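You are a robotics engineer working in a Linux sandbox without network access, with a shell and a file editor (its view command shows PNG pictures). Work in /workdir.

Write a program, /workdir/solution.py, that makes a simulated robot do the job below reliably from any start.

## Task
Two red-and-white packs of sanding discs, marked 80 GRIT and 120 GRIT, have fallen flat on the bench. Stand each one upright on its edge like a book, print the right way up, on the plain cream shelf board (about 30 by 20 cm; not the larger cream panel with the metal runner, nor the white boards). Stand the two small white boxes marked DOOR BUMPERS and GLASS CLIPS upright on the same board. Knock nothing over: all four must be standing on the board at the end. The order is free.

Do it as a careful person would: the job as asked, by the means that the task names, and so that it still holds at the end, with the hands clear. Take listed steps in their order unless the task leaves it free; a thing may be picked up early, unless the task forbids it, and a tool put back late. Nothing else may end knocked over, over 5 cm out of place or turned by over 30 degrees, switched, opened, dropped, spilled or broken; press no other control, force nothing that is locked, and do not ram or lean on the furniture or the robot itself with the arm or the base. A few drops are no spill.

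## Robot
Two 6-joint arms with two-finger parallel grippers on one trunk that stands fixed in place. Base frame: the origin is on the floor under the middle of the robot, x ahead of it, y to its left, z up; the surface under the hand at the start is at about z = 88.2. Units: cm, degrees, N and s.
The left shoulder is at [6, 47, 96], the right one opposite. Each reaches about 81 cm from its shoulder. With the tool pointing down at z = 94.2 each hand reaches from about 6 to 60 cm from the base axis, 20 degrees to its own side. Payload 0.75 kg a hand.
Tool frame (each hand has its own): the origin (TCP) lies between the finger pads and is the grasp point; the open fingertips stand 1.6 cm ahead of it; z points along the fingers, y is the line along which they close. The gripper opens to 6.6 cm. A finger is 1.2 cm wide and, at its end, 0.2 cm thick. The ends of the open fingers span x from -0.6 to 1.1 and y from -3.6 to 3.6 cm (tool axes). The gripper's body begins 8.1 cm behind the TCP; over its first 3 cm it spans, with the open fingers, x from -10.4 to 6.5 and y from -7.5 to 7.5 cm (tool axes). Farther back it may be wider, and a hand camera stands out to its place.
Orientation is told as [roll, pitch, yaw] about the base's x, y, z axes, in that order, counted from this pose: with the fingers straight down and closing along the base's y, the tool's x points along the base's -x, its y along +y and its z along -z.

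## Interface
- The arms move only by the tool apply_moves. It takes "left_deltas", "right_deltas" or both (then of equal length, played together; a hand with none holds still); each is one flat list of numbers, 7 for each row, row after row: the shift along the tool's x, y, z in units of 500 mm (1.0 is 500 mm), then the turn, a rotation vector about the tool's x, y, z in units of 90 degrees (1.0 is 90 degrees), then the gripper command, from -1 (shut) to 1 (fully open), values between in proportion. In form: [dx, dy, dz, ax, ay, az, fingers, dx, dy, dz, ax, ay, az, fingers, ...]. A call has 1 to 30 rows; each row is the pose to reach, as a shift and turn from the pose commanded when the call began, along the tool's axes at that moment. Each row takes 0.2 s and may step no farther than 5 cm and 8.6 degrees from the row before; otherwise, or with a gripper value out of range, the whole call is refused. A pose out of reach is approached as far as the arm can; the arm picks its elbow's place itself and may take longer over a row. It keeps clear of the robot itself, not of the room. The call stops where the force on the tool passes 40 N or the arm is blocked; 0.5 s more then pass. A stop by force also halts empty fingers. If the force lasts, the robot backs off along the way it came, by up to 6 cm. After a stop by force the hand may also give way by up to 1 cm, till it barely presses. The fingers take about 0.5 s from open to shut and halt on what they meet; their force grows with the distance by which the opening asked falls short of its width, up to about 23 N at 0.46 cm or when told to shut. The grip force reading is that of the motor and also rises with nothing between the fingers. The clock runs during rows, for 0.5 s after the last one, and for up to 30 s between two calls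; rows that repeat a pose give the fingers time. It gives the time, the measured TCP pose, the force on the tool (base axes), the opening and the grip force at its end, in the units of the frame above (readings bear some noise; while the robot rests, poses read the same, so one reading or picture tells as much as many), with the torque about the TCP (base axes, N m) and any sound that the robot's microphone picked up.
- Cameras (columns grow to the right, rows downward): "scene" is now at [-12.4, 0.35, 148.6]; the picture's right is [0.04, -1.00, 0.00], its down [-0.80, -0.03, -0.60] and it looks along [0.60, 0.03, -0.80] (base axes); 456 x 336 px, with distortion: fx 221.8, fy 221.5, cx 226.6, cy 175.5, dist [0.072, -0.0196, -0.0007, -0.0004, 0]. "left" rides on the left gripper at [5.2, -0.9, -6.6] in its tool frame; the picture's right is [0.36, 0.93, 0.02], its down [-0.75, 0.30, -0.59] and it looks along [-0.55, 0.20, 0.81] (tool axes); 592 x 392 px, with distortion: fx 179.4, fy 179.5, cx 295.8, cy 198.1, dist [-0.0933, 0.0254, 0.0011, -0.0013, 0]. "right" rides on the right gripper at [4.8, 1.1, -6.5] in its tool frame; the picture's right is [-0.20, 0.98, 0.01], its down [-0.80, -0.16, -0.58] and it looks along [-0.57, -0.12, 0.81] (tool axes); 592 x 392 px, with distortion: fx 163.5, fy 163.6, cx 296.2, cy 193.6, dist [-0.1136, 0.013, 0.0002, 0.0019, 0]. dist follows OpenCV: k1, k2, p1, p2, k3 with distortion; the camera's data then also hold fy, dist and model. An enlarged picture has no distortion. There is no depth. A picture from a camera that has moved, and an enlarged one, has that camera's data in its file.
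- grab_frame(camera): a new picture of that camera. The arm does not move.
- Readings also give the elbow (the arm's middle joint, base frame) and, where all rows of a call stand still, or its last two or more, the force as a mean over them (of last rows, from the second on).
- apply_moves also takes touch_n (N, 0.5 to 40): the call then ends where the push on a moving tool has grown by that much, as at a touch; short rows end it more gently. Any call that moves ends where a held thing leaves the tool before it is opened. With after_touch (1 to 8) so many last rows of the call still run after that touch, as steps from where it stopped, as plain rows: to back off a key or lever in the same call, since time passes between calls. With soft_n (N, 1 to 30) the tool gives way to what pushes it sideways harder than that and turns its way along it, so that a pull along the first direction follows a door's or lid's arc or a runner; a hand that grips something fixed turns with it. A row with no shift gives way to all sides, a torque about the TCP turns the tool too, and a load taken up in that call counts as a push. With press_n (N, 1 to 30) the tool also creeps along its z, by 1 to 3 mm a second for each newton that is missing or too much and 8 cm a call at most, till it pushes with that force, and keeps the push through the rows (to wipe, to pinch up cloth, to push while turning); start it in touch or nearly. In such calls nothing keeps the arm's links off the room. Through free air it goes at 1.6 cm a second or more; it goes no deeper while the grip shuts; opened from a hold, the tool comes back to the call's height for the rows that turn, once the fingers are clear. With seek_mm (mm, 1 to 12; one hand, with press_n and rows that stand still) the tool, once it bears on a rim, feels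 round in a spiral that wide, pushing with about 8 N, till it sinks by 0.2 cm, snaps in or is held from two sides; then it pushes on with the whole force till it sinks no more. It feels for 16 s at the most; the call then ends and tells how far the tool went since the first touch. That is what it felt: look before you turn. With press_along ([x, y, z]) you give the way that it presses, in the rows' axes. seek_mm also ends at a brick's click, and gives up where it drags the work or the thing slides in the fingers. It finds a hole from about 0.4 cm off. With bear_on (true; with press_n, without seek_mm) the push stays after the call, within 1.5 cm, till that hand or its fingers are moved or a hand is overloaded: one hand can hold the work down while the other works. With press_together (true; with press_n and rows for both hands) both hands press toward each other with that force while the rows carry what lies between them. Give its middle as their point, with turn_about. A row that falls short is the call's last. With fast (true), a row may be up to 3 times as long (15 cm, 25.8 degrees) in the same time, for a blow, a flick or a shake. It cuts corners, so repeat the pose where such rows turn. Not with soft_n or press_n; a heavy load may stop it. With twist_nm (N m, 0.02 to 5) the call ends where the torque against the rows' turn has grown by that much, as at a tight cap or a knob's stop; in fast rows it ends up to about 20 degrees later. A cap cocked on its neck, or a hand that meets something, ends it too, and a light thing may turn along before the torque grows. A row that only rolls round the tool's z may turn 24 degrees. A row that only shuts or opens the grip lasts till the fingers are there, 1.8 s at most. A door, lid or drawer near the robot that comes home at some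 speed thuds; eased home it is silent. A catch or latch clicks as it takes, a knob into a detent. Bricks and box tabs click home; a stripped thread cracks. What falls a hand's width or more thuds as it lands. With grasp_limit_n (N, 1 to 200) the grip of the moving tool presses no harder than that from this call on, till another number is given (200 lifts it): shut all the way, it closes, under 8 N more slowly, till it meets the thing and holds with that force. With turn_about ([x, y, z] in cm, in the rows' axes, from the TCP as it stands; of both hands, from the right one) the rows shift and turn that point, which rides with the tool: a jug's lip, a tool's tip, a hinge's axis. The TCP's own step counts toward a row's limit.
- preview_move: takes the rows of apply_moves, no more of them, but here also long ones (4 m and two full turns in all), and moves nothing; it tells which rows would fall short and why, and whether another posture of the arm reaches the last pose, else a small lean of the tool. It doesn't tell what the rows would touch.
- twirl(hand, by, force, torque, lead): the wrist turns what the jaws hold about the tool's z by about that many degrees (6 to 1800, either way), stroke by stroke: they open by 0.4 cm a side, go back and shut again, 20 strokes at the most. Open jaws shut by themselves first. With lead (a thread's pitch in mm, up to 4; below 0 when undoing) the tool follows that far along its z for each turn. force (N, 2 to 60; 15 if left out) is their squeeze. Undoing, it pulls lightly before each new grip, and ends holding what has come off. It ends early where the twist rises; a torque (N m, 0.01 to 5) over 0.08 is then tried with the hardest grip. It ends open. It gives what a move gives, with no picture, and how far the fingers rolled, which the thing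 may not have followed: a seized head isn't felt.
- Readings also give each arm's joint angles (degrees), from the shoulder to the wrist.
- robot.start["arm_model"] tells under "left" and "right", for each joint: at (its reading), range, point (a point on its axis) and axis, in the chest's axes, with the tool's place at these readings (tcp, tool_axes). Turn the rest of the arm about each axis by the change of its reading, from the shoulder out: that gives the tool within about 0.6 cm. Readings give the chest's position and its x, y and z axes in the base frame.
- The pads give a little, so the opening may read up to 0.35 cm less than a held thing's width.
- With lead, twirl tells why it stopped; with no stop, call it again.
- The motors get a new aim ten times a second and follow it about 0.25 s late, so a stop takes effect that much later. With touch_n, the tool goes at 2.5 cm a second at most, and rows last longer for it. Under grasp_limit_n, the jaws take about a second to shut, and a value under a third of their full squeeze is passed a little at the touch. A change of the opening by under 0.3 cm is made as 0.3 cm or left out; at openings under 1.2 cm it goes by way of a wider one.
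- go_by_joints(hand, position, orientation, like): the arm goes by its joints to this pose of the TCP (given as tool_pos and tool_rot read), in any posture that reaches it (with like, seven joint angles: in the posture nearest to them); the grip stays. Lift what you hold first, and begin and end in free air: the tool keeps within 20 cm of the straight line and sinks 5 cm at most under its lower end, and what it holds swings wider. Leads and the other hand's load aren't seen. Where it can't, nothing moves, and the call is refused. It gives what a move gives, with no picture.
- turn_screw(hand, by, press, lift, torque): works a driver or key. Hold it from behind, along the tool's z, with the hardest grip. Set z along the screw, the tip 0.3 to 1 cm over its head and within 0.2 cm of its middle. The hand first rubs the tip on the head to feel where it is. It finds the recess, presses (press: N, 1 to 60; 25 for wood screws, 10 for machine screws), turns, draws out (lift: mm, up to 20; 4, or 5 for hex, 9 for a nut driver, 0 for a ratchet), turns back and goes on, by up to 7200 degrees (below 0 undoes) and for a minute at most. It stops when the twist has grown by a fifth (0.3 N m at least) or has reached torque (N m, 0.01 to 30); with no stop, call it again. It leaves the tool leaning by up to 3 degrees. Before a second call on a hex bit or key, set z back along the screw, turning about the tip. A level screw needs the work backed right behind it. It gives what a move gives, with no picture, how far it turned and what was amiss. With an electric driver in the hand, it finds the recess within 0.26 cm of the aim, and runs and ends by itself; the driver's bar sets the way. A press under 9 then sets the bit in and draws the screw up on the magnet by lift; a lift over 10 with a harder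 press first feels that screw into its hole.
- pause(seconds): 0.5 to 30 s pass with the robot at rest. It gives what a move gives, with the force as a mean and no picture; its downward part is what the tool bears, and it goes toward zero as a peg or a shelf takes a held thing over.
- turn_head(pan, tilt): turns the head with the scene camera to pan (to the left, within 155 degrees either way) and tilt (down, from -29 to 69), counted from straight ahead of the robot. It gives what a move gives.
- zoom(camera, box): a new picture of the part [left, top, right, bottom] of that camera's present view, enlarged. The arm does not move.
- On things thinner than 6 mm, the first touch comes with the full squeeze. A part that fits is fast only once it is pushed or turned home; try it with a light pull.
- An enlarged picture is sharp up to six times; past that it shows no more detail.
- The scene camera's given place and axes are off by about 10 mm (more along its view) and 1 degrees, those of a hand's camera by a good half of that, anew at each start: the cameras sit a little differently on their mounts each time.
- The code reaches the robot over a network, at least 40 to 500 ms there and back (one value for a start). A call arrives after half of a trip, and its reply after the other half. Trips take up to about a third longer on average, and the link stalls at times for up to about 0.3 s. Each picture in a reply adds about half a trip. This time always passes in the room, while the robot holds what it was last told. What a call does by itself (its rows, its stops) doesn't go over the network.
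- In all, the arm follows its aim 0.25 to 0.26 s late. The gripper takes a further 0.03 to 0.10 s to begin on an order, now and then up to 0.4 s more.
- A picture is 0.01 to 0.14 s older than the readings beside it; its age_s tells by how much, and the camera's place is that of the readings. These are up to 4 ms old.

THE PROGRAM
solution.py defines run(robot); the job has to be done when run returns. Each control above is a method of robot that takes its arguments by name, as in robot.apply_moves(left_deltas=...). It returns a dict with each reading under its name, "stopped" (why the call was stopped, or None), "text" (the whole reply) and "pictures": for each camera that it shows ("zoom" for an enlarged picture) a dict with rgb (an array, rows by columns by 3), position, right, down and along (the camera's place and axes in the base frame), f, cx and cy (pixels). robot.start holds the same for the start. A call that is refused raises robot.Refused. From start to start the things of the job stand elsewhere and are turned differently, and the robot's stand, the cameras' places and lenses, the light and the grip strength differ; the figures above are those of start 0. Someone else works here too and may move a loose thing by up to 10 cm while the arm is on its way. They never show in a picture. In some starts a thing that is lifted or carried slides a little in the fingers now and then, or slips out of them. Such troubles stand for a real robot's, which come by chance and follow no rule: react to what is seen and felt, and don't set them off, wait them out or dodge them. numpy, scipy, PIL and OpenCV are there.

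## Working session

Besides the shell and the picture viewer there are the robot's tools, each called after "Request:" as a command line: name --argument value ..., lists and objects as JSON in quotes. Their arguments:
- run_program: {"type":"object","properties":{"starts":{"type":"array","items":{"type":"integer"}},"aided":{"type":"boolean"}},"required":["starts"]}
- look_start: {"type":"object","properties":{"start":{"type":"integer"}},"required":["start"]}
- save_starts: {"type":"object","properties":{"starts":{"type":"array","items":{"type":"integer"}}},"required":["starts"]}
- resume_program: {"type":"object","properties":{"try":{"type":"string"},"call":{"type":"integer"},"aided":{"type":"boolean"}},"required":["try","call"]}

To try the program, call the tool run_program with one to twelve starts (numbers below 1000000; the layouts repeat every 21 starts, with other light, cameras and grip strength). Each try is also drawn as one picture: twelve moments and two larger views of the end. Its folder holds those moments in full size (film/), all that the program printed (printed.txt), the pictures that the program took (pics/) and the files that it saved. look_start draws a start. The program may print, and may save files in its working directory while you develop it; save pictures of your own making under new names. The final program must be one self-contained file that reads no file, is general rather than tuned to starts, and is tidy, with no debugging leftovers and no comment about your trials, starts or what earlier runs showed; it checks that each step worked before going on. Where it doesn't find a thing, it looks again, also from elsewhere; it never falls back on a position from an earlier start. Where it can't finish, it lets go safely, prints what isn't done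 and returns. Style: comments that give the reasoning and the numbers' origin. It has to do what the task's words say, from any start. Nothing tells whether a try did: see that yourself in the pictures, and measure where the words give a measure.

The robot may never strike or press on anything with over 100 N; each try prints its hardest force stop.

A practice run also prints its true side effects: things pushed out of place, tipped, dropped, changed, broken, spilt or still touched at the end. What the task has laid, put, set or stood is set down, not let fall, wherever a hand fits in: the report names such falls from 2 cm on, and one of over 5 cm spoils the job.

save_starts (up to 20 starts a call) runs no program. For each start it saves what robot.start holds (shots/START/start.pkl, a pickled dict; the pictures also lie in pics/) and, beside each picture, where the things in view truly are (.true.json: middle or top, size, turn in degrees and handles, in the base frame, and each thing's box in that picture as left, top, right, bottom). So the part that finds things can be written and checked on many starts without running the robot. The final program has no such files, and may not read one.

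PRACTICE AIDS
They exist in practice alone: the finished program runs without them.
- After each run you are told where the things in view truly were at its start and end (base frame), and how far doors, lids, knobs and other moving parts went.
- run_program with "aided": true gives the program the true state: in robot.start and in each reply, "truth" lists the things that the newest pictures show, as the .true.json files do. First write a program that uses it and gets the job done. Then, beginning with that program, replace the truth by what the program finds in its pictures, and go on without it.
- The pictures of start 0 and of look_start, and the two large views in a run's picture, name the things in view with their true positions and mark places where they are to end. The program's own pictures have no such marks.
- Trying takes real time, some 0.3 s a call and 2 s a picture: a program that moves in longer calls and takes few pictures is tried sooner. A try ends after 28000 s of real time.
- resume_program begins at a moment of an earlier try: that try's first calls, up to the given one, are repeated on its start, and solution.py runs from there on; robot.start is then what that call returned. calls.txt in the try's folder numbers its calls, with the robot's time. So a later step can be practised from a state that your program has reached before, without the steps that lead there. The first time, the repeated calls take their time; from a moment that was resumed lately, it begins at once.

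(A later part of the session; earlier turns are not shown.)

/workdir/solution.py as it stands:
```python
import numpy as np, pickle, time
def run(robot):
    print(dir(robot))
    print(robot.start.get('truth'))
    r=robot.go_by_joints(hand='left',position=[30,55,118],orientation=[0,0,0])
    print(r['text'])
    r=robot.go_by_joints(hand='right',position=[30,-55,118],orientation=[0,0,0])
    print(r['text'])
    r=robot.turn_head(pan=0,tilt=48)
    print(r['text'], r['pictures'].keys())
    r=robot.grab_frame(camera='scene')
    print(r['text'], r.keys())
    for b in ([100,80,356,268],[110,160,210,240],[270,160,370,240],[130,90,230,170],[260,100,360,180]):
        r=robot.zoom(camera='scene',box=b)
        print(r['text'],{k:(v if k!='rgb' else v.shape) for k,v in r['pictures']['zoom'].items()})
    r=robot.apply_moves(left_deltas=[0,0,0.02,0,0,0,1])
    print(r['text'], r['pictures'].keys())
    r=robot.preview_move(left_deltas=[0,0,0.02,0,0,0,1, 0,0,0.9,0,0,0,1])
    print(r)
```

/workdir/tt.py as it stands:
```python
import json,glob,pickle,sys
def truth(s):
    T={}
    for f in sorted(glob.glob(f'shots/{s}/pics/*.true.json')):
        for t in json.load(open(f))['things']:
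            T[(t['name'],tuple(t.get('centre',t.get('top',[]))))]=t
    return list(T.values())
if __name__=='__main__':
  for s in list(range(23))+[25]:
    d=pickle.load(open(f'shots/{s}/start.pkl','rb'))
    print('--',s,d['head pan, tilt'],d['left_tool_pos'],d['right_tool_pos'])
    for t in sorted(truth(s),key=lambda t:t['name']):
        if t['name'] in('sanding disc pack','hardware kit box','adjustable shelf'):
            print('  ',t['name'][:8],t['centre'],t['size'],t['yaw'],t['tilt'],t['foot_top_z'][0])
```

```bash
cd /workdir; ls -R runs/004_start0; cat runs/004_start0/calls.txt; head -c 5000 runs/004_start0/printed.txt; cat > mont.py <<'E'
import sys,cv2,numpy as np
def mont(out,files,cols=3,scale=1.0):
    ims=[cv2.imread(f) if isinstance(f,str) else f for f in files]
    ims=[cv2.resize(i,None,fx=scale,fy=scale,interpolation=cv2.INTER_CUBIC if scale>1 else cv2.INTER_AREA) for i in ims]
    h=max(i.shape[0] for i in ims); w=max(i.shape[1] for i in ims)
    rows=(len(ims)+cols-1)//cols
    M=np.zeros((rows*h,cols*w,3),np.uint8)
    for k,i in enumerate(ims):
        if isinstance(files[k],str): cv2.putText(i,files[k].replace('runs/','').replace('pics/','')[:-4],(3,12),0,0.4,(0,255,255),1)
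        M[k//cols*h:k//cols*h+i.shape[0],k%cols*w:k%cols*w+i.shape[1]]=i
    cv2.imwrite(out,M)
if __name__=='__main__':
    mont(sys.argv[1],sys.argv[4:],int(sys.argv[2]),float(sys.argv[3]))
E
python3 mont.py v/a.png 3 1.3 runs/004_start0/pics/00[1-9]*.png
```

```text
runs/004_start0:
calls.txt
film
film.png
pics
printed.txt
solution.py

runs/004_start0/film:
00_0s.png
01_0s.png
02_6s.png
03_6s.png
04_6s.png
05_6s.png
06_6s.png
07_6s.png
08_6s.png
09_6s.png
10_9s.png
11_9s.png

runs/004_start0/pics:
000_left.json
000_left.png
000_right.json
000_right.png
000_scene.json
000_scene.png
005_scene.json
005_scene.png
006_zoom.json
006_zoom.png
007_zoom.json
007_zoom.png
008_zoom.json
008_zoom.png
009_zoom.json
009_zoom.png
010_zoom.json
010_zoom.png
1 2.3 s go_by_joints
2 4.6 s go_by_joints
3 5.8 s turn_head
4 6.0 s grab_frame
5 6.3 s zoom
6 6.6 s zoom
7 6.9 s zoom
8 7.2 s zoom
9 7.5 s zoom
10 8.4 s apply_moves
11 8.6 s preview_move
['Refused', '__class__', '__copy__', '__deepcopy__', '__delattr__', '__dict__', '__dir__', '__doc__', '__eq__', '__firstlineno__', '__format__', '__ge__', '__getattr__', '__getattribute__', '__getstate__', '__gt__', '__hash__', '__init__', '__init_subclass__', '__le__', '__lt__', '__module__', '__ne__', '__new__', '__reduce__', '__reduce_ex__', '__repr__', '__setattr__', '__sizeof__', '__static_attributes__', '__str__', '__subclasshook__', '__weakref__', '_answer', '_n', 'start']
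[{'name': 'sanding disc pack', 'centre': [27.4, 27.3, 89.8], 'size': [13.3, 3.2, 13.8], 'yaw': -73.0, 'tilt': 90, 'foot_top_z': [88.2, 91.4]}, {'name': 'adjustable shelf', 'centre': [38.8, -1.0, 89.1], 'size': [30.0, 20.0, 1.8], 'yaw': 95.0, 'tilt': 0, 'foot_top_z': [88.2, 90.0]}, {'name': 'sanding disc pack', 'centre': [28.4, -27.9, 89.8], 'size': [13.3, 3.2, 13.8], 'yaw': -88.0, 'tilt': 90, 'foot_top_z': [88.2, 91.4]}, {'name': 'hardware kit box', 'centre': [43.8, -24.6, 94.1], 'size': [9.7, 5.4, 11.8], 'yaw': -91.0, 'tilt': 0, 'foot_top_z': [88.2, 100.0]}, {'name': 'hardware kit box', 'centre': [57.2, 21.5, 94.1], 'size': [9.7, 5.4, 11.8], 'yaw': -32.0, 'tilt': 0, 'foot_top_z': [88.2, 100.0]}, {'name': 'hinge mounting plate', 'centre': [60.5, -5.6, 90.3], 'moves': 'slides', 'axis': [0.0, 0.0, 1.0], 'now': -0.0, 'shut_open': [0.0, 1.2]}, {'name': 'impact driver direction switch', 'centre': [64.6, -39.3, 111.3], 'handles': [[64.7, -39.3, 111.6]], 'moves': 'turns', 'axis': [0.2, -0.98, 0.0], 'pivot': [64.2, -39.4, 110.4], 'now': -25.0, 'shut_open': [-25.0, 25.0]}, {'name': 'impact driver', 'centre': [69.1, -38.4, 101.8], 'size': [18.0, 6.2, 17.1], 'yaw': 12.0, 'tilt': 180, 'foot_top_z': [93.3, 110.4], 'handles': [[65.0, -39.3, 99.2]]}, {'name': 'cabinet side panel', 'centre': [68.7, -10.2, 89.1], 'size': [36.0, 28.0, 1.8], 'yaw': -88.0, 'tilt': 0, 'foot_top_z': [88.2, 90.0]}, {'name': 'impact driver trigger', 'centre': [68.7, -38.5, 103.0], 'moves': 'slides', 'axis': [-0.98, -0.2, 0.0], 'now': -0.0, 'shut_open': [0.0, 0.8]}]
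clock: 2.3
left_tool_pos: [30.6, 55.11, 117.47]
left_tool_rot: [-0.4, 0.7, 0.0]
left_force: [11.0, 3.0, 9.0]
left_moment: [0.25, -0.4, 0.07]
left_gripper_width: 6.59
left_grip_force: 0.1
left_joint angles: [-18.3, -14.5, 0.0, 83.2, 0.2, 112.1, -18.3]
left_elbow: [4.32, 46.41, 126.51]
right_tool_pos: [31.43, -16.4, 109.61]
right_tool_rot: [-0.5, 0.5, -0.1]
right_force: [-2.8, 0.2, -0.2]
right_moment: [-0.05, -0.13, -0.03]
right_gripper_width: 6.59
right_grip_force: 0.0
right_joint angles: [50.2, 8.7, 0.0, 72.1, 0.1, 99.9, 50.2]
right_elbow: [12.69, -38.98, 124.8]
chest position: [-0.01, -0.0, 95.99]
chest axes: [[1.0, 0.0, 0.0], [0.0, 1.0, 0.0], [0.0, 0.0, 1.0]]
head pan, tilt: [2.4, 53.1]
clock: 4.6
left_tool_pos: [30.57, 55.15, 117.47]
left_tool_rot: [-0.4, 0.7, 0.0]
left_force: [11.6, 2.1, 9.4]
left_moment: [0.23, -0.38, 0.09]
left_gripper_width: 6.59
left_grip_force: 0.2
left_joint angles: [-18.5, -14.6, 0.0, 83.3, 0.2, 112.2, -18.4]
left_elbow: [4.32, 46.41, 126.51]
right_tool_pos: [30.64, -55.08, 117.44]
right_tool_rot: [0.1, 1.1, 0.0]
right_force: [10.9, -2.2, 7.3]
right_moment: [-0.26, -0.41, -0.09]
right_gripper_width: 6.59
right_grip_force: 0.1
right_joint angles: [-18.0, -14.3, 0.0, 83.1, -0.2, 112.3, -18.1]
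right_elbow: [4.41, -46.53, 126.52]
chest position: [-0.01, -0.0, 95.99]
chest axes: [[1.0, -0.0001, 0.0], [0.0001, 1.0, 0.0], [0.0, 0.0, 1.0]]
head pan, tilt: [2.4, 53.1]
clock: 5.8
left_tool_pos: [30.57, 55.15, 117.47]
left_tool_rot: [-0.4, 0.7, 0.0]
left_force: [12.3, 2.0, 7.8]
left_moment: [0.22, -0.37, 0.07]
left_gripper_width: 6.59
left_grip_force: 0.0
left_joint angles: [-18.5, -14.6, 0.0, 83.3, 0.2, 112.2, -18.4]
left_elbow: [4.32, 46.41, 126.51]
right_tool_pos: [30.56, -55.17, 117.39]
right_tool_rot: [0.2, 1.1, -0.1]
right_force: [10.9, -3.2, 7.6]
right_moment: [-0.21, -0.35, -0.06]
right_gripper_width: 6.59
right_grip_force: 0.1
right_joint angles: [-18.2, -14.4, 0.0, 83.2, -0.2, 112.3, -18.3]
right_elbow: [4.41, -46.53, 126.52]
chest position: [-0.01, -0.0, 95.99]
chest axes: [[1.0, 0.0, 0.0], [0.0, 1.0, 0.0], [0.0, 0.0, 1.0]]
head pan, tilt: [-0.1, 48.0] dict_keys([])
taken dict_keys(['stopped', 'text', 'taken', 'truth', 'pictures'])
1.80 times; it has an f, cx and cy of its own {'position': array([-1.1810e+01, -1.0000e-02,  1.4936e+02]), 'right': array([-0.0011, -1.    ,  0.    ]), 'down': array([-0.7432,  0.0008, -0.6691]), 'along': array([ 6.691e-01, -7.000e-04, -7.432e-01]), 'f': 398.2, 'cx': 225.4, 'cy': 169.4, 'age_s': 0.12, 'rgb': (334, 456, 3)}
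4.19 times; it has an f, cx and cy of its own {'position': array([-1.1810e+01, -1.0000e-02,  1.4936e+02]), 'right': array([-0.0011, -1.    ,  0.    ]), 'down': array([-0.7432,  0.0008, -0.6691]), 'along': array([ 6.691e-01, -7.000e-04, -7.432e-01]), 'f': 929.1, 'cx': 502.1, 'cy': 64.8, 'age_s': 0.101, 'rgb': (334, 456, 3)}
4.20 times; it has an f, cx and cy of its own {'position': array([-1.1810e+01, -1.0000e-02,  1.4936e+02]), 'right': 
```

View /workdir/v/a.png

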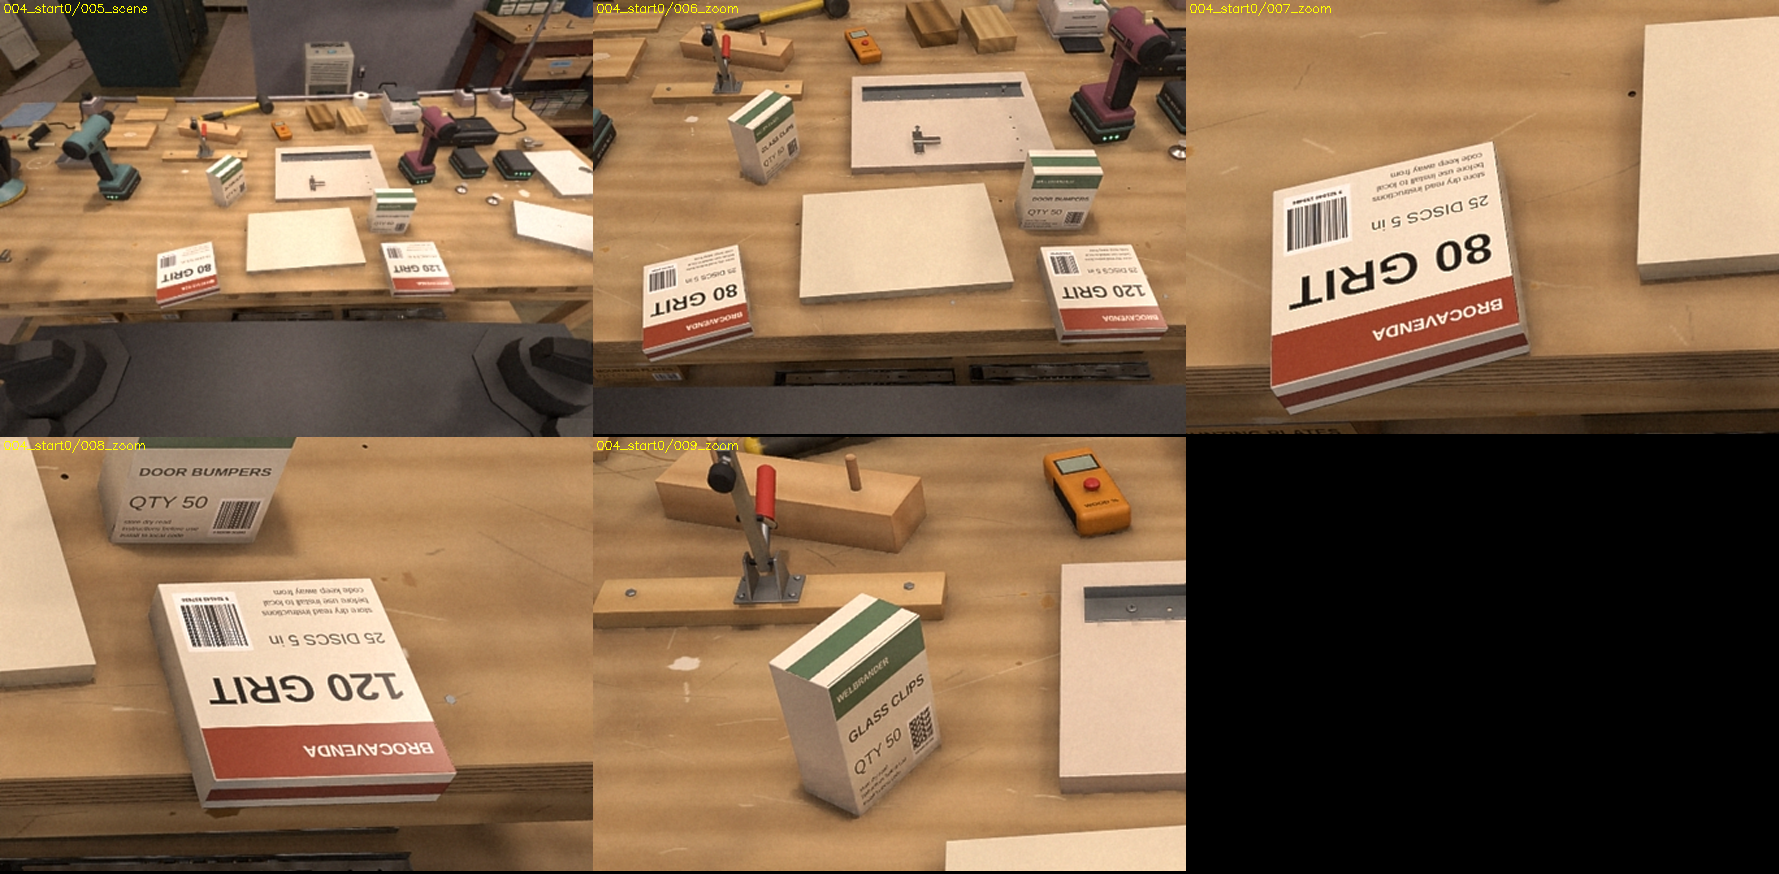

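View /workdir/runs/004_start0/film.png

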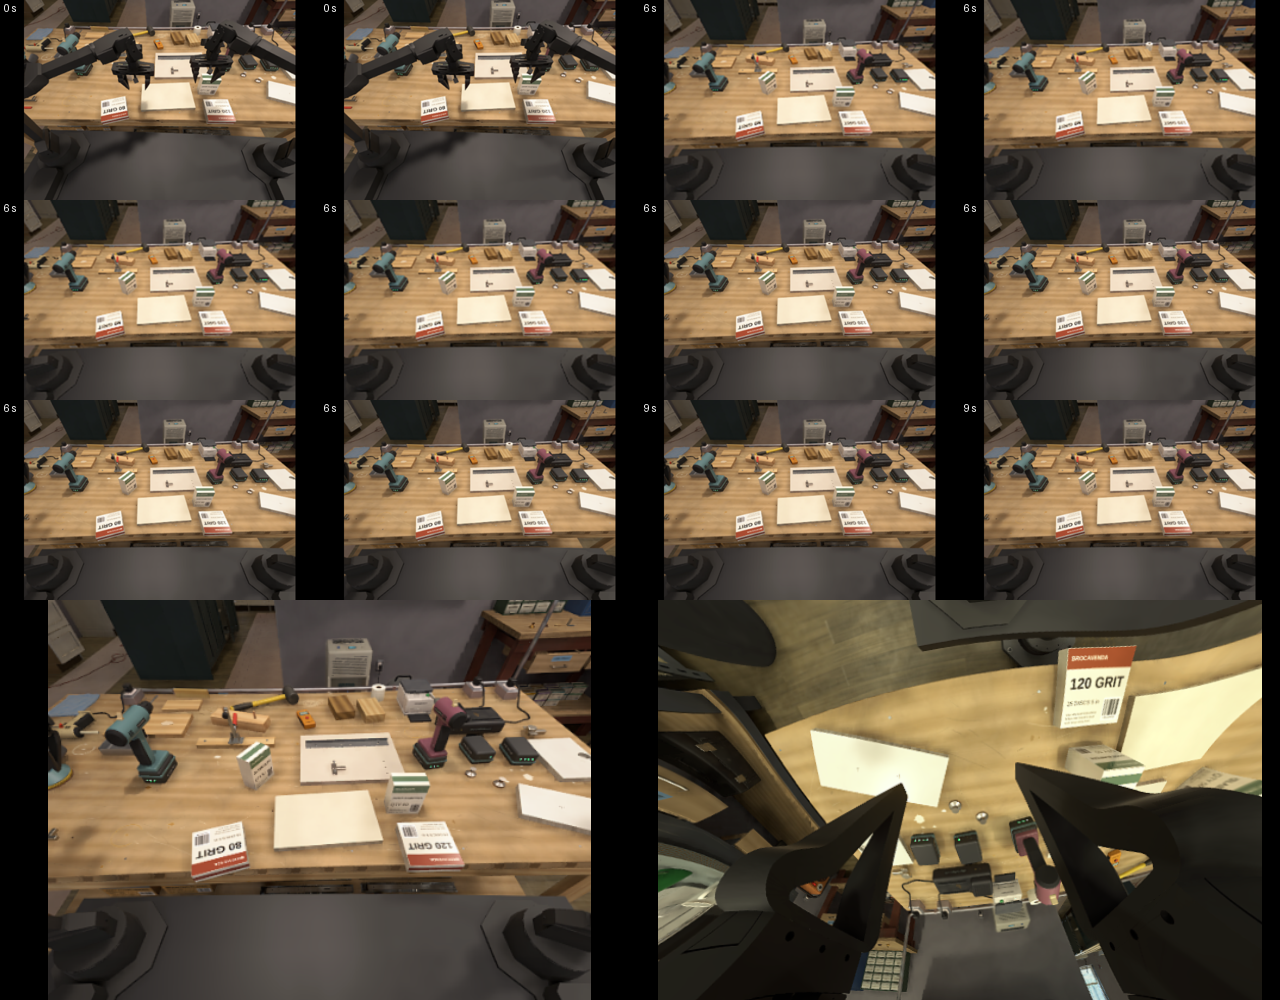

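```bash
cd /workdir; mkdir -p dev; cat > dev/base0.py <<'E'
import numpy as np, cv2, pickle
from scipy.spatial.transform import Rotation as Rot
DOWN=np.diag([-1.,1.,-1.])
def unit(v): v=np.asarray(v,float); return v/np.linalg.norm(v)
def pose(R,p):
    T=np.eye(4); T[:3,:3]=R; T[:3,3]=p; return T
def rv(v): return Rot.from_rotvec(np.asarray(v,float),degrees=True).as_matrix()
def rpy(v): return Rot.from_euler('xyz',v,degrees=True).as_matrix()@DOWN
def inv(T): return pose(T[:3,:3].T,-T[:3,:3].T@T[:3,3])
def rvec(R): return Rot.from_matrix(R).as_rotvec(degrees=True)
def between(A,B,cm,deg):
    w=rvec(A[:3,:3].T@B[:3,:3]); d=B[:3,3]-A[:3,3]
    n=max(1,int(np.ceil(max(np.linalg.norm(d)/cm,np.linalg.norm(w)/deg))))
    return [pose(A[:3,:3]@rv(w*k/n),A[:3,3]+d*k/n) for k in range(1,n+1)]
class Arm:
    def __init__(s,robot,side):
        s.robot=robot; s.side=side; s.read(robot.start); s.cmd=s.at.copy(); s.grip=1.
    def read(s,r):
        s.r=r; s.at=pose(rpy(r[s.side+'_tool_rot']),r[s.side+'_tool_pos']); s.width=r[s.side+'_gripper_width']; s.force=np.array(r[s.side+'_force']); s.q=r[s.side+'_joint angles']
    def jump(s,T,**k):
        r=s.robot.go_by_joints(hand=s.side,position=T[:3,3].tolist(),orientation=Rot.from_matrix(T[:3,:3]@DOWN).as_euler('xyz',degrees=True).tolist(),**k)
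        s.read(r); s.cmd=T.copy(); return r
    def move(s,way,grip=None,cm=3,deg=7,hold=0,**k):
        if grip is not None: s.grip=grip
        if isinstance(way,np.ndarray): way=[way]
        P=[]; A=s.cmd
        for B in way: P+=between(A,B,cm,deg); A=B
        P+=[A]*hold
        for i in range(0,len(P),30):
            rows=[]
            for B in P[i:i+30]:
                D=inv(s.cmd)@B; rows+=[*(D[:3,3]/50),*(rvec(D[:3,:3])/90),s.grip]
            r=s.robot.apply_moves(**{s.side+'_deltas':[float(x) for x in rows]},**k); s.read(r)
            if r['stopped']:
                print('STOP',r['stopped']); s.cmd=s.at.copy(); return r
            s.cmd=B.copy()
        return r
    def show(s,tag=''):
        print(tag,s.side[0],'t',s.r['clock'],'at',s.at[:3,3].round(2),'err',(s.at[:3,3]-s.cmd[:3,3]).round(2),rvec(s.at[:3,:3]@s.cmd[:3,:3].T).round(1),'F',s.force,'w',s.width)
def shift(T,d): return pose(T[:3,:3],T[:3,3]+np.asarray(d,float))
def zoom_at(robot,pic,p,r):
    d=np.asarray(p)-pic['position']; z=d@pic['along']; x=d@pic['right']/z; y=d@pic['down']/z
    k=1+pic['dist'][0]*(x*x+y*y)+pic['dist'][1]*(x*x+y*y)**2
    u=pic['cx']+pic['f']*x*k; v=pic['cy']+pic['f']*y*k; h=pic['f']*r/z; w=h*456/336
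    return robot.zoom(camera='scene',box=[int(max(0,u-w)),int(max(0,v-h)),int(min(455,u+w)),int(min(335,v+h))])
E
cat dev/base0.py - > solution.py <<'E'
def run(robot):
    L=Arm(robot,'left'); R=Arm(robot,'right')
    R.jump(pose(DOWN,[30,-55,118]))
    robot.turn_head(pan=0,tilt=48)
    pic=robot.grab_frame(camera='scene')['pictures']['scene']
    for o in ([0,0,0],[0,0,-90],[0,45,0],[-45,0,-90],[0,-70,0],[0,0,180]):
        try:
            L.jump(pose(rpy(o),[32,5,112])); L.show(); print(L.q)
            zoom_at(robot,pic,L.at[:3,3]-8*L.at[:3,2],14)
        except robot.Refused as e: print(e)
    L.jump(pose(DOWN,[40,5,105])); L.show()
    for d in ([0,0,-3],[0,.2,0],[0,.2,0],[0,.2,0],[0,.2,0],[0,.2,0],[0,-.3,0],[0,-.3,0],[0,-.3,0],[0,-.3,0],[0,-.3,0],[0,0,.5],[0,0,.5],[0,0,.5],[0,0,-5]):
        L.move(shift(L.cmd,d)); L.show(d)
    L.move(shift(L.cmd,[0,0,-10]),cm=0.5,touch_n=5); L.show('touch')
    L.move(L.cmd); L.show()
    L.move(shift(L.cmd,[0,0,-.5])); L.show()
    L.move(shift(L.cmd,[0,0,-.5])); L.show()
    L.move(shift(L.cmd,[0,0,6])); L.show()
E
```

```text
(no output)
```

Request:
run_program --starts '[0]'

```text
start 0: the program crashed; ended at 8 s after 11 calls; force stops 0; side effects: none; picture: runs/005_start0/film.png
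truly, at the start (base frame, cm): sanding disc pack middle [27.4, 27.3, 89.8], turned -73.0 degrees; adjustable shelf middle [38.8, -1.0, 89.1], turned 95.0 degrees; sanding disc pack middle [28.4, -27.9, 89.8], turned -88.0 degrees; hardware kit box middle [43.8, -24.6, 94.1], turned -91.0 degrees; hardware kit box middle [57.2, 21.5, 94.1], turned -32.0 degrees; hinge mounting plate middle [60.5, -5.6, 90.3], slid to -0.0 (shut 0.0, open 1.2); impact driver direction switch middle [64.6, -39.3, 111.3], turned to -25.0 degrees (shut -25.0, open 25.0); impact driver middle [69.1, -38.4, 101.8], turned 12.0 degrees; cabinet side panel middle [68.7, -10.2, 89.1], turned -88.0 degrees; impact driver trigger middle [68.7, -38.5, 103.0], slid to -0.0 (shut 0.0, open 0.8)
truly, at the end (base frame, cm): sanding disc pack middle [27.4, 27.3, 89.8], turned -73.0 degrees; adjustable shelf middle [38.8, -1.0, 89.1], turned 95.0 degrees; sanding disc pack middle [28.4, -27.9, 89.8], turned -88.0 degrees; hardware kit box middle [43.8, -24.6, 94.1], turned -91.0 degrees; hardware kit box middle [57.2, 21.5, 94.1], turned -32.0 degrees; front hinge plate screw middle [58.1, -4.6, 91.6], slid to 0.0 (shut 0.0, open 1.2); slab drawer front middle [40.0, -74.0, 89.2], turned -112.0 degrees; cabinet knob middle [53.5, -58.2, 89.5], turned -93.0 degrees; hinge mounting plate middle [60.5, -5.6, 90.3], slid to -0.0 (shut 0.0, open 1.2); impact driver direction switch middle [64.6, -39.3, 111.3], turned to -25.0 degrees (shut -25.0, open 25.0); back hinge plate screw middle [62.9, -4.4, 91.6], slid to 0.0 (shut 0.0, open 1.2); cabinet knob middle [58.8, -51.2, 89.5], turned -116.0 degrees; impact driver middle [69.1, -38.4, 101.8], turned 12.0 degrees
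truly, parts that move: hinge mounting plate slides from 0 (shut) to 12 (open) mm: -0 at the start, -0 to -0 on the way, -0 at the end; impact driver direction switch turns from -25 (shut) to 25 (open) degrees: -25 at the start, -25 to -25 on the way, -25 at the end; impact driver trigger slides from 0 (shut) to 8 (open) mm: -0 at the start, -0 to -0 on the way, -0 at the end; front hinge plate screw slides from 0 (shut) to 12 (open) mm: 0 at the start, 0 to 0 on the way, 0 at the end; back hinge plate screw slides from 0 (shut) to 12 (open) mm: 0 at the start, 0 to 0 on the way, 0 at the end
it found no way there; nothing moved
it found no way there; nothing moved
it found no way there; nothing moved
it found no way there; nothing moved
 l t 6.8 at [ 32.11   5.14 111.66] err [ 0.11  0.14 -0.34] [0.2 0.6 0.5] F [ 0.8 -4.4  7. ] w 6.59
[80.0, 14.2, 0.0, 85.3, -70.7, 78.0, 95.4]
it found no way there; nothing moved
Traceback (most recent call last):
  File "solution.py", line 56, in run
    L.jump(pose(DOWN,[40,5,105])); L.show()
    ~~~~~~^^^^^^^^^^^^^^^^^^^^^^^
  File "solution.py", line 21, in jump
    r=s.robot.go_by_joints(hand=s.side,position=T[:3,3].tolist(),orientation=Rot.from_matrix(T[:3,:3]@DOWN).as_euler('xyz',degrees=True).tolist(),**k)
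Refused: it found no way there; nothing moved
```

```bash
cd /workdir; sed -i 's/L\.jump(/L.move(/' solution.py
```

```text
(no output)
```

Request:
run_program --starts '[0]' --aided true

```text
start 0: the program ran to its end; ended at 45 s after 36 calls; force stops 0; side effects: none; picture: runs/006_start0/film.png
truly, at the start (base frame, cm): sanding disc pack middle [27.4, 27.3, 89.8], turned -73.0 degrees; adjustable shelf middle [38.8, -1.0, 89.1], turned 95.0 degrees; sanding disc pack middle [28.4, -27.9, 89.8], turned -88.0 degrees; hardware kit box middle [43.8, -24.6, 94.1], turned -91.0 degrees; hardware kit box middle [57.2, 21.5, 94.1], turned -32.0 degrees; hinge mounting plate middle [60.5, -5.6, 90.3], slid to -0.0 (shut 0.0, open 1.2); impact driver direction switch middle [64.6, -39.3, 111.3], turned to -25.0 degrees (shut -25.0, open 25.0); impact driver middle [69.1, -38.4, 101.8], turned 12.0 degrees; cabinet side panel middle [68.7, -10.2, 89.1], turned -88.0 degrees; impact driver trigger middle [68.7, -38.5, 103.0], slid to -0.0 (shut 0.0, open 0.8)
truly, at the end (base frame, cm): sanding disc pack middle [27.4, 27.3, 89.8], turned -73.0 degrees; adjustable shelf middle [38.8, -1.0, 89.1], turned 95.0 degrees; sanding disc pack middle [28.4, -27.9, 89.8], turned -88.0 degrees; hardware kit box middle [43.8, -24.6, 94.1], turned -91.0 degrees; hardware kit box middle [57.2, 21.5, 94.1], turned -32.0 degrees; slab drawer front middle [40.0, -74.0, 89.2], turned -112.0 degrees; cabinet knob middle [53.5, -58.2, 89.5], turned -93.0 degrees; impact driver direction switch middle [64.6, -39.3, 111.3], turned to -25.0 degrees (shut -25.0, open 25.0); front hinge plate screw middle [58.1, -4.6, 91.6], slid to 0.0 (shut 0.0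, open 1.2); cabinet knob middle [58.8, -51.2, 89.5], turned -116.0 degrees; hinge mounting plate middle [60.5, -5.6, 90.3], slid to -0.0 (shut 0.0, open 1.2); impact driver middle [69.1, -38.4, 101.8], turned 12.0 degrees; back hinge plate screw middle [62.9, -4.4, 91.6], slid to 0.0 (shut 0.0, open 1.2)
truly, parts that move: hinge mounting plate slides from 0 (shut) to 12 (open) mm: -0 at the start, -0 to -0 on the way, -0 at the end; impact driver direction switch turns from -25 (shut) to 25 (open) degrees: -25 at the start, -25 to -25 on the way, -25 at the end; impact driver trigger slides from 0 (shut) to 8 (open) mm: -0 at the start, -0 to -0 on the way, -0 at the end; front hinge plate screw slides from 0 (shut) to 12 (open) mm: 0 at the start, 0 to 0 on the way, 0 at the end; back hinge plate screw slides from 0 (shut) to 12 (open) mm: 0 at the start, 0 to 0 on the way, 0 at the end
] w 6.59
[34.4, 19.5, 0.0, 95.6, 98.5, 88.9, -175.6]
 l t 22.8 at [ 31.55   5.61 112.23] err [-8.45  0.61  7.23] [ 66.7 117.  119. ] F [-13.9   7.6  -0.8] w 6.59
[0, 0, -3] l t 23.7 at [ 30.23   3.36 112.52] err [-9.77 -1.64 10.52] [ 66.3 116.3 119.4] F [-11.5  11.3  -1.4] w 6.59
[0, 0.2, 0] l t 24.7 at [ 30.26   3.24 112.74] err [-9.74 -1.96 10.74] [ 66.4 116.4 119.4] F [-11.1  10.9  -0.9] w 6.59
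[0, 0.2, 0] l t 25.6 at [ 30.37   3.16 112.83] err [-9.63 -2.24 10.83] [ 66.4 116.5 119.2] F [-11.8  10.4  -1.3] w 6.59
[0, 0.2, 0] l t 26.6 at [ 30.46   3.09 112.99] err [-9.54 -2.51 10.99] [ 66.4 116.5 119.2] F [-11.8  10.5  -1. ] w 6.59
[0, 0.2, 0] l t 27.4 at [ 30.53   3.04 113.21] err [-9.47 -2.76 11.21] [ 66.5 116.5 119.1] F [-12.8  11.2  -1.5] w 6.59
[0, 0.2, 0] l t 28.4 at [ 30.57   2.99 113.38] err [-9.43 -3.01 11.38] [ 66.6 116.4 119. ] F [-11.7  10.4  -1.5] w 6.59
[0, -0.3, 0] l t 29.2 at [ 30.57   3.   113.38] err [-9.43 -2.7  11.38] [ 66.3 116.5 118.9] F [-4.1  3.5  2.9] w 6.59
[0, -0.3, 0] l t 30.1 at [ 30.56   3.   113.36] err [-9.44 -2.4  11.36] [ 65.8 116.6 118.7] F [ 2.3 -1.1  4.7] w 6.59
[0, -0.3, 0] l t 31.0 at [ 30.55   3.02 113.1 ] err [-9.45 -2.08 11.1 ] [ 65.7 116.5 118.8] F [ 1.8 -2.1  5.3] w 6.59
[0, -0.3, 0] l t 31.9 at [ 30.45   3.08 112.64] err [-9.55 -1.72 10.64] [ 65.8 116.5 119.1] F [ 3.9 -1.9  5.3] w 6.59
[0, -0.3, 0] l t 32.8 at [ 30.37   3.13 112.4 ] err [-9.63 -1.37 10.4 ] [ 66.  116.4 119.3] F [ 5.4 -3.7  3.8] w 6.59
[0, 0, 0.5] l t 33.9 at [ 30.41   3.32 112.32] err [-9.59 -1.18  9.82] [ 66.2 116.5 119.1] F [ 4.6 -4.5  3.3] w 6.59
[0, 0, 0.5] l t 34.8 at [ 30.73   3.76 112.15] err [-9.27 -0.74  9.15] [ 66.4 116.6 119.3] F [ 4.6 -5.2  4.2] w 6.59
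[0, 0, 0.5] l t 35.8 at [ 30.97   4.2  112.01] err [-9.03 -0.3   8.51] [ 66.7 116.5 119.4] F [ 5.7 -5.7  3.4] w 6.59
[0, 0, -5] l t 36.9 at [ 28.1    0.48 112.53] err [-11.9   -4.02  14.03] [ 66.7 116.1 119.6] F [-11.1  10.8  -0.5] w 6.59
touch l t 41.6 at [ 23.32  -8.3  113.58] err [-16.68 -12.8   25.08] [ 66.5 116.1 119.2] F [-9.8 15.6 -0.9] w 6.59
 l t 42.5 at [ 23.33  -8.31 113.59] err [-16.67 -12.81  25.09] [ 66.5 116.2 119.2] F [-9.3 15.9 -2. ] w 6.59
 l t 43.4 at [ 23.11  -8.73 113.68] err [-16.89 -13.23  25.68] [ 66.3 116.3 119.2] F [-9.  16.3 -2.2] w 6.59
 l t 44.3 at [ 22.77  -9.18 113.83] err [-17.23 -13.68  26.33] [ 66.4 116.2 119.1] F [-9.6 16.7 -1.2] w 6.59
 l t 45.4 at [ 26.27  -4.81 111.77] err [-13.73  -9.31  18.27] [ -67.6 -115.4 -119.5] F [ 11.5 -14.5  -1.8] w 6.59
```

```bash
cd /workdir; head -14 runs/006_start0/printed.txt; python3 mont.py v/a.png 3 1.3 runs/006_start0/pics/*zoom.png; python3 -c "
import cv2,numpy as np
i=cv2.imread('v/a.png'); cv2.imwrite('v/a.png',(255*(i/255.)**.6).astype('uint8'))"
```

```text
 l t 5.2 at [ 31.68   5.54 112.01] err [-0.32  0.54  0.01] [-0.2 -0.1 -0. ] F [-5.6  7.1 -4. ] w 6.59
[58.2, 40.7, 0.0, 14.6, 0.0, 124.6, 58.2]
 l t 8.9 at [ 31.83   5.46 111.67] err [-0.17  0.46 -0.33] [ 0.3 -0.1  0.5] F [-0.8  2.9 -1.6] w 6.59
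[58.2, 41.8, 0.0, 13.2, -0.3, 125.3, -31.5]
 l t 10.1 at [ 31.83   5.47 111.67] err [-0.17  0.47 -0.33] [-34.7 -35.1 -84.7] F [-0.3  0.5 -1.8] w 6.59
[58.2, 41.8, 0.0, 13.2, -0.3, 125.3, -31.6]
 l t 13.7 at [ 31.79   5.37 111.12] err [-0.21  0.37 -0.88] [-34.5 -34.4 -83.9] F [-4.4  6.5 -6.5] w 6.59
[58.2, 40.6, 0.0, 16.8, -0.1, 123.6, -120.7]
 l t 18.6 at [ 31.66   5.63 112.42] err [-0.34  0.63  0.42] [-34.5 -35.6 -84.8] F [ 3.2 -1.5  6.7] w 6.59
[42.2, 12.4, 0.0, 119.5, 137.1, 79.9, -146.7]
 l t 21.6 at [ 31.49   5.65 112.1 ] err [-0.51  0.65  0.1 ] [-84.4  48.4   0. ] F [-11.9   6.8  -0.8] w 6.59
[34.4, 19.5, 0.0, 95.6, 98.5, 88.9, -175.6]
 l t 22.8 at [ 31.55   5.61 112.23] err [-8.45  0.61  7.23] [ 66.7 117.  119. ] F [-13.9   7.6  -0.8] w 6.59
[0, 0, -3] l t 23.7 at [ 30.23   3.36 112.52] err [-9.77 -1.64 10.52] [ 66.3 116.3 119.4] F [-11.5  11.3  -1.4] w 6.59
```

View /workdir/v/a.png

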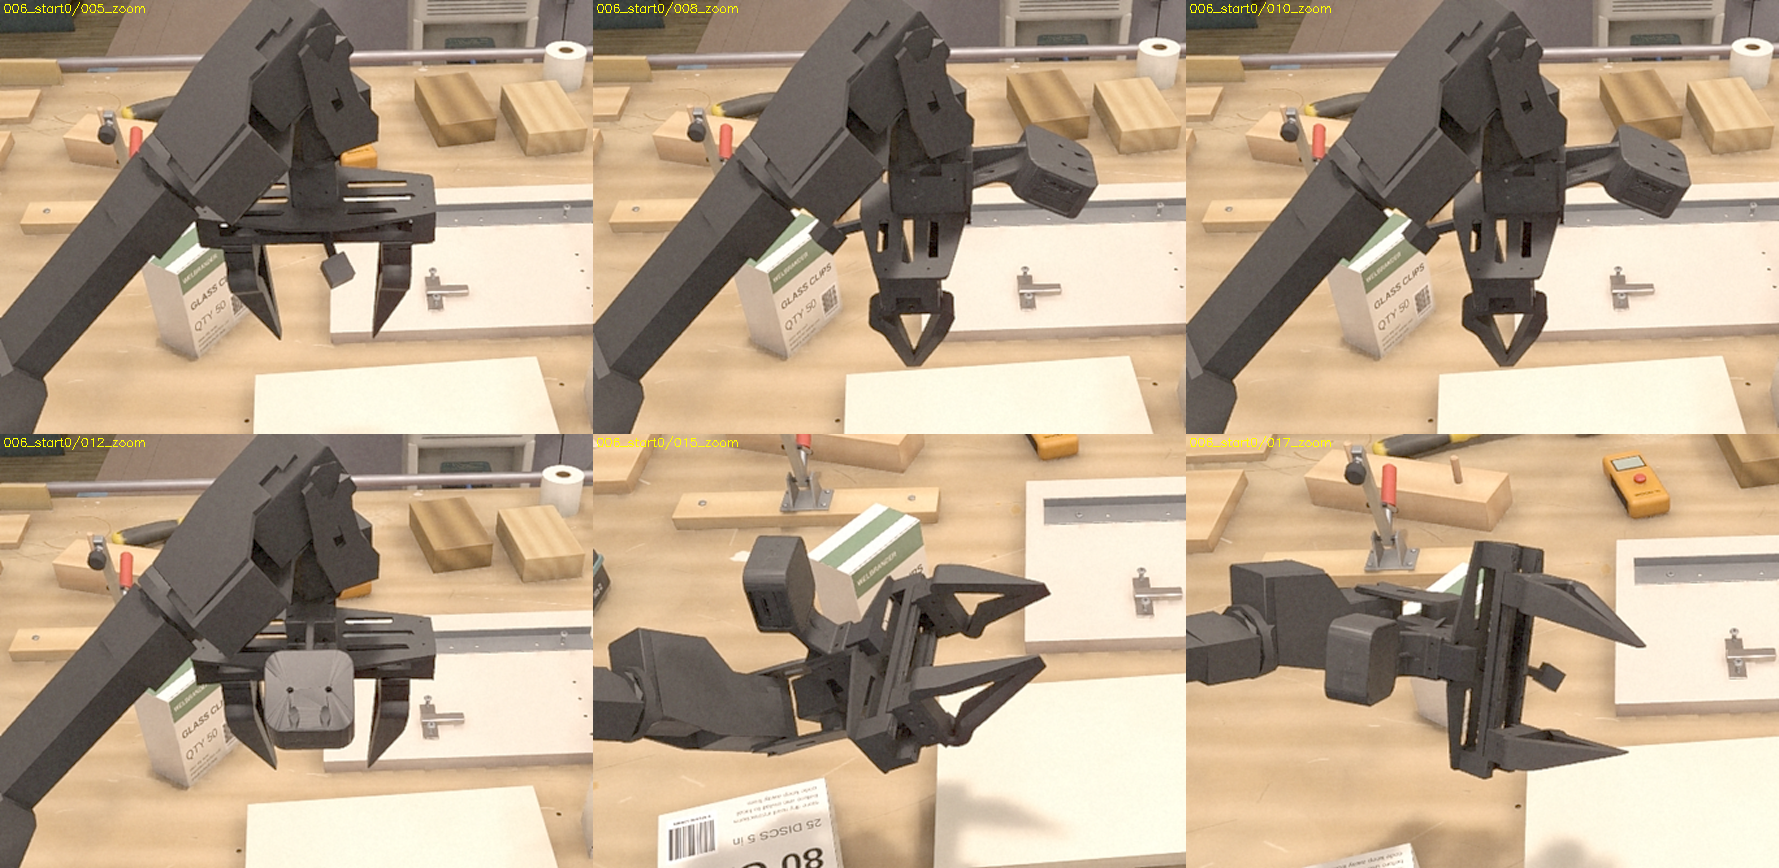

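```bash
cd /workdir; cat >> dev/base0.py <<'E'
LO=np.array([-175,-104,2,-175,-105,-175.]); HI=np.array([175,70,178,175,126,175.])
def Rz(a): c,s=np.cos(np.radians(a)),np.sin(np.radians(a)); return np.array([[c,-s,0],[s,c,0],[0,0,1]])
def Ry(a): c,s=np.cos(np.radians(a)),np.sin(np.radians(a)); return np.array([[c,0,s],[0,1,0],[-s,0,c]])
L1,L2,L3,OFF=30.59,30.0,19.97,11.25
def sh(side): return np.array([6,47. if side=='left' else -47.,96])
def fk(side,q):
    A=Rz(q[0]); F=A@Ry(q[1]+q[2]); R=F@Rz(q[3])@Ry(q[4])@Rz(q[5])
    return pose(R,sh(side)+L1*(A@Ry(q[1]+OFF))[:,2]+L2*F[:,2]+L3*R[:,2])
def ik(side,T):
    w=T[:3,3]-L3*T[:3,2]-sh(side); d=np.linalg.norm(w)
    if d>L1+L2-0.01: return None
    q0=np.degrees(np.arctan2(w[1],w[0]))
    q1=np.degrees(np.arccos(w[2]/d)-np.arccos((L1*L1+d*d-L2*L2)/(2*L1*d)))-OFF
    q2=np.degrees(np.arccos((d*d-L1*L1-L2*L2)/(2*L1*L2)))+OFF
    M=(Rz(q0)@Ry(q1+q2)).T@T[:3,:3]
    return np.array([q0,q1,q2,*np.degrees([np.arctan2(M[1,2],M[0,2]),np.arccos(np.clip(M[2,2],-1,1)),np.arctan2(M[2,1],-M[2,0])])])
def margin(side,T):
    q=ik(side,T)
    if q is None: return -99
    return min((q-LO).min(),(HI-q).min(),q[2]-25,q[4]-10)
def swing(a,T,**k):
    q0,q1=ik(a.side,a.cmd),ik(a.side,T)
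    n=int(np.abs(q1-q0).max()/4)+1
    return a.move([fk(a.side,q0+(q1-q0)*i/n) for i in range(1,n+1)],cm=4.5,deg=8.2,**k)
def top_grasp(p,head,alpha): return pose(Rz(head)@Ry(180-alpha),p)
def box_grasp(side,t):
    c=np.array(t['centre']); top=t['foot_top_z'][1]; best=None
    for head in (t['yaw'],t['yaw']+180):
        d=Rz(head)[:,0]
        for al in range(0,76,5):
          for dy in (0,-10,10,-20,20):
            p=np.array([c[0],c[1],top-1.5])-d*2.0*np.sin(np.radians(al))
            G=top_grasp(p,head+dy,al)
            m=min(margin(side,G),margin(side,shift(G,[0,0,4]-2*d*np.sin(np.radians(al)))))
            sc=min(m,10)-al*0.1-abs(dy)*.5+(d@unit(c-sh(side)))*.5
            if best is None or sc>best[0]: best=(sc,m,al,dy,G,d)
    return best
def pack_grasp(side,t,off,th,cam):
    c=np.array(t['centre']); head=t['yaw']+90; d=Rz(head)[:,0]; s=1 if side=='left' else -1
    R=Rz(head)@Ry(th)@Rz(s*off)@Ry(90)@Rz(cam*s*90)
    return pose(R,c-d*(t['size'][2]/2))
E
cat > t1.py <<'E'
exec(open('dev/base0.py').read())
from tt import *
np.set_printoptions(precision=1,suppress=True,linewidth=200)
M={'left':[],'right':[]}
for s in range(40):
    d=pickle.load(open(f'shots/{s}/start.pkl','rb'))
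    for side in M:
        T=pose(rpy(d[side+'_tool_rot']),d[side+'_tool_pos']); p=d['pictures'][side]
        C=inv(T)@pose(np.c_[p['right'],p['down'],p['along']],p['position'])
        M[side].append([*C[:3,3],*C[:3,2]*57.3,p['f'],*p['rgb'].shape[:2],p['dist'][0]*100,p['dist'][1]*100, d['pictures']['scene']['f'],*d['pictures']['scene']['rgb'].shape[:2]])
        if s==0: print(ik(side,T),d[side+'_joint angles'])
for k in M: a=np.array(M[k]); print(k,'\n',a.mean(0),'\n',a.std(0),'\n',a.min(0),'\n',a.max(0))
for s in range(21):
    out=f'{s:2d}'
    T=truth(s); by=[t for t in T if t['name']=='adjustable shelf'][0]['centre'][1]
    for t in sorted(T,key=lambda t:(t['name'],-t.get('centre',[0,0])[1])):
        side='left' if t.get('centre',[0,0])[1]>by else 'right'
        if t['name']=='hardware kit box':
            b=box_grasp(side,t); out+=f' | box {side[0]} m {b[1]:3.0f} al {b[2]:2d} dy {b[3]:3d}'
        if t['name']=='sanding disc pack':
            out+=f' | {ik(side,pack_grasp(side,t,30,15,-1)).round()}'
    print(out)
print(pack_grasp('left',dict(centre=[0,0,0],yaw=-90,size=[0,0,0]),30,15,-1))
E
python3 t1.py
```

```text
[-59.6   9.1  71.6   0.  100.1 -59.6] [59.6, 9.2, 0.0, 71.6, 0.0, 100.1, 59.5]
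[ 50.3   8.7  72.1  -0.1 100.   50.3] [50.3, 8.7, 0.0, 72.1, 0.0, 99.9, 50.2]
left 
 [  5.2  -1.4  -6.5 -32.8   8.9  46.  185.5 392.  592.   -9.7   2.3 201.6 336.  456. ] 
 [ 0.3  0.3  0.2  2.3  2.4  1.6 29.8  0.   0.   2.4  1.1 23.   0.   0. ] 
 [  4.7  -2.1  -6.8 -37.1   3.9  43.  138.  392.  592.  -13.   -0.1 165.6 336.  456. ] 
 [  5.9  -0.8  -6.2 -28.5  13.   48.7 290.8 392.  592.   -5.1   4.9 242.9 336.  456. ]
right 
 [  5.    1.3  -6.5 -32.6  -9.1  46.1 182.3 392.  592.   -9.    2.  201.6 336.  456. ] 
 [ 0.3  0.4  0.2  2.4  2.3  1.8 26.6  0.   0.   2.4  1.1 23.   0.   0. ] 
 [  4.5   0.5  -6.7 -36.3 -12.7  43.1 140.5 392.  592.  -13.   -0.5 165.6 336.  456. ] 
 [  5.8   1.9  -6.2 -28.3  -4.5  48.7 288.4 392.  592.   -5.1   4.2 242.9 336.  456. ]
 0 | box l m  11 al 10 dy   0 | box r m  37 al  0 dy   0 | [-87.  29. 118.  44. 101. 121.] | [  93.   21.  135.  -56.   90. -117.]
 1 | box l m  22 al 30 dy   0 | box r m  41 al  0 dy   0 | [-85.  23. 130.  67.  87. 123.] | [  92.   21.  133.  -50.   93. -117.]
 2 | box l m  12 al 65 dy   0 | box r m  17 al  0 dy   0 | [-79.  32. 113.  66.  91. 130.] | [  60.   17.  147.  -91.   76. -114.]
 3 | box l m  13 al 10 dy   0 | box r m  37 al  0 dy   0 | [-75.  22. 134.  74.  83. 122.] | [  80.   25.  127.  -62.   90. -123.]
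 4 | box l m  15 al  5 dy   0 | box r m  45 al  0 dy   0 | [-94.  33. 114.  55.  96. 125.] | [  98.   19.  147.  -48.   86. -108.]
 5 | box l m  10 al 65 dy   0 | box r m  37 al  0 dy   0 | [-80.  19. 148.  71.  81. 110.] | [  89.   33.  113.  -54.   97. -126.]
 6 | box l m  16 al 10 dy   0 | box r m  32 al  0 dy   0 | [-92.  28. 124.  54.  93. 121.] | [  92.   22.  139.  -56.   88. -114.]
 7 | box l m  18 al 55 dy   0 | box r m  11 al  5 dy   0 | [-67.  16. 153.  85.  78. 108.] | [  85.   37.  102.  -57.   99. -132.]
 8 | box l m  11 al 25 dy   0 | box r m  38 al  0 dy   0 | [-76.  26. 122.  61.  93. 126.] | [  86.   23.  127.  -57.   93. -123.]
 9 | box l m  12 al 65 dy -10 | box r m  27 al  0 dy   0 | [-80.  21. 142.  64.  84. 113.] | [  82.   30.  119.  -66.   89. -126.]
10 | box l m  16 al 30 dy   0 | box r m  12 al  0 dy   0 | [-75.  23. 133.  58.  89. 118.] | [  83.   30.  119.  -64.   91. -127.]
11 | box l m  14 al 60 dy  10 | box r m  43 al  0 dy   0 | [-92.  35. 107.  59.  97. 130.] | [  73.   22.  137.  -45.   92. -112.]
12 | box l m  13 al 35 dy   0 | box r m  43 al  0 dy   0 | [-88.  38. 101.  51. 104. 130.] | [  93.   16.  152.  -55.   84. -107.]
13 | box l m  11 al 45 dy   0 | box r m  39 al  0 dy   0 | [-93.  28. 118.  51.  98. 124.] | [  88.   17.  144.  -62.   86. -115.]
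14 | box l m  17 al  5 dy   0 | box r m  41 al  0 dy   0 | [-84.  37. 101.  54. 102. 131.] | [  96.   18.  145.  -48.   88. -110.]
15 | box l m  10 al 20 dy   0 | box r m  23 al 25 dy   0 | [-70.  25. 132.  71.  84. 120.] | [  67.   29.  121.  -81.   80. -128.]
16 | box l m  38 al  0 dy   0 | box r m  14 al 10 dy   0 | [-85.  22. 139.  57.  87. 114.] | [  82.   28.  123.  -69.   87. -125.]
17 | box l m  12 al 30 dy   0 | box r m  10 al  5 dy   0 | [-79.  19. 140.  65.  85. 116.] | [  79.   28.  120.  -69.   88. -128.]
18 | box l m  11 al 55 dy  20 | box r m  41 al  0 dy   0 | [-84.  34. 105.  53. 102. 130.] | [  95.   18.  141.  -48.   91. -114.]
19 | box l m  33 al  0 dy   0 | box r m  41 al  0 dy   0 | [-95.  28. 121.  52.  96. 122.] | [  98.   20.  141.  -49.   89. -113.]
20 | box l m  18 al  0 dy   0 | box r m  42 al  0 dy   0 | [-96.  24. 129.  50.  95. 119.] | [  96.   21.  134.  -52.   92. -117.]
[[ 0.5 -0.3  0.8  0. ]
 [-0.9  0.   0.5  0. ]
 [-0.1 -1.  -0.2  0. ]
 [ 0.   0.   0.   1. ]]
```

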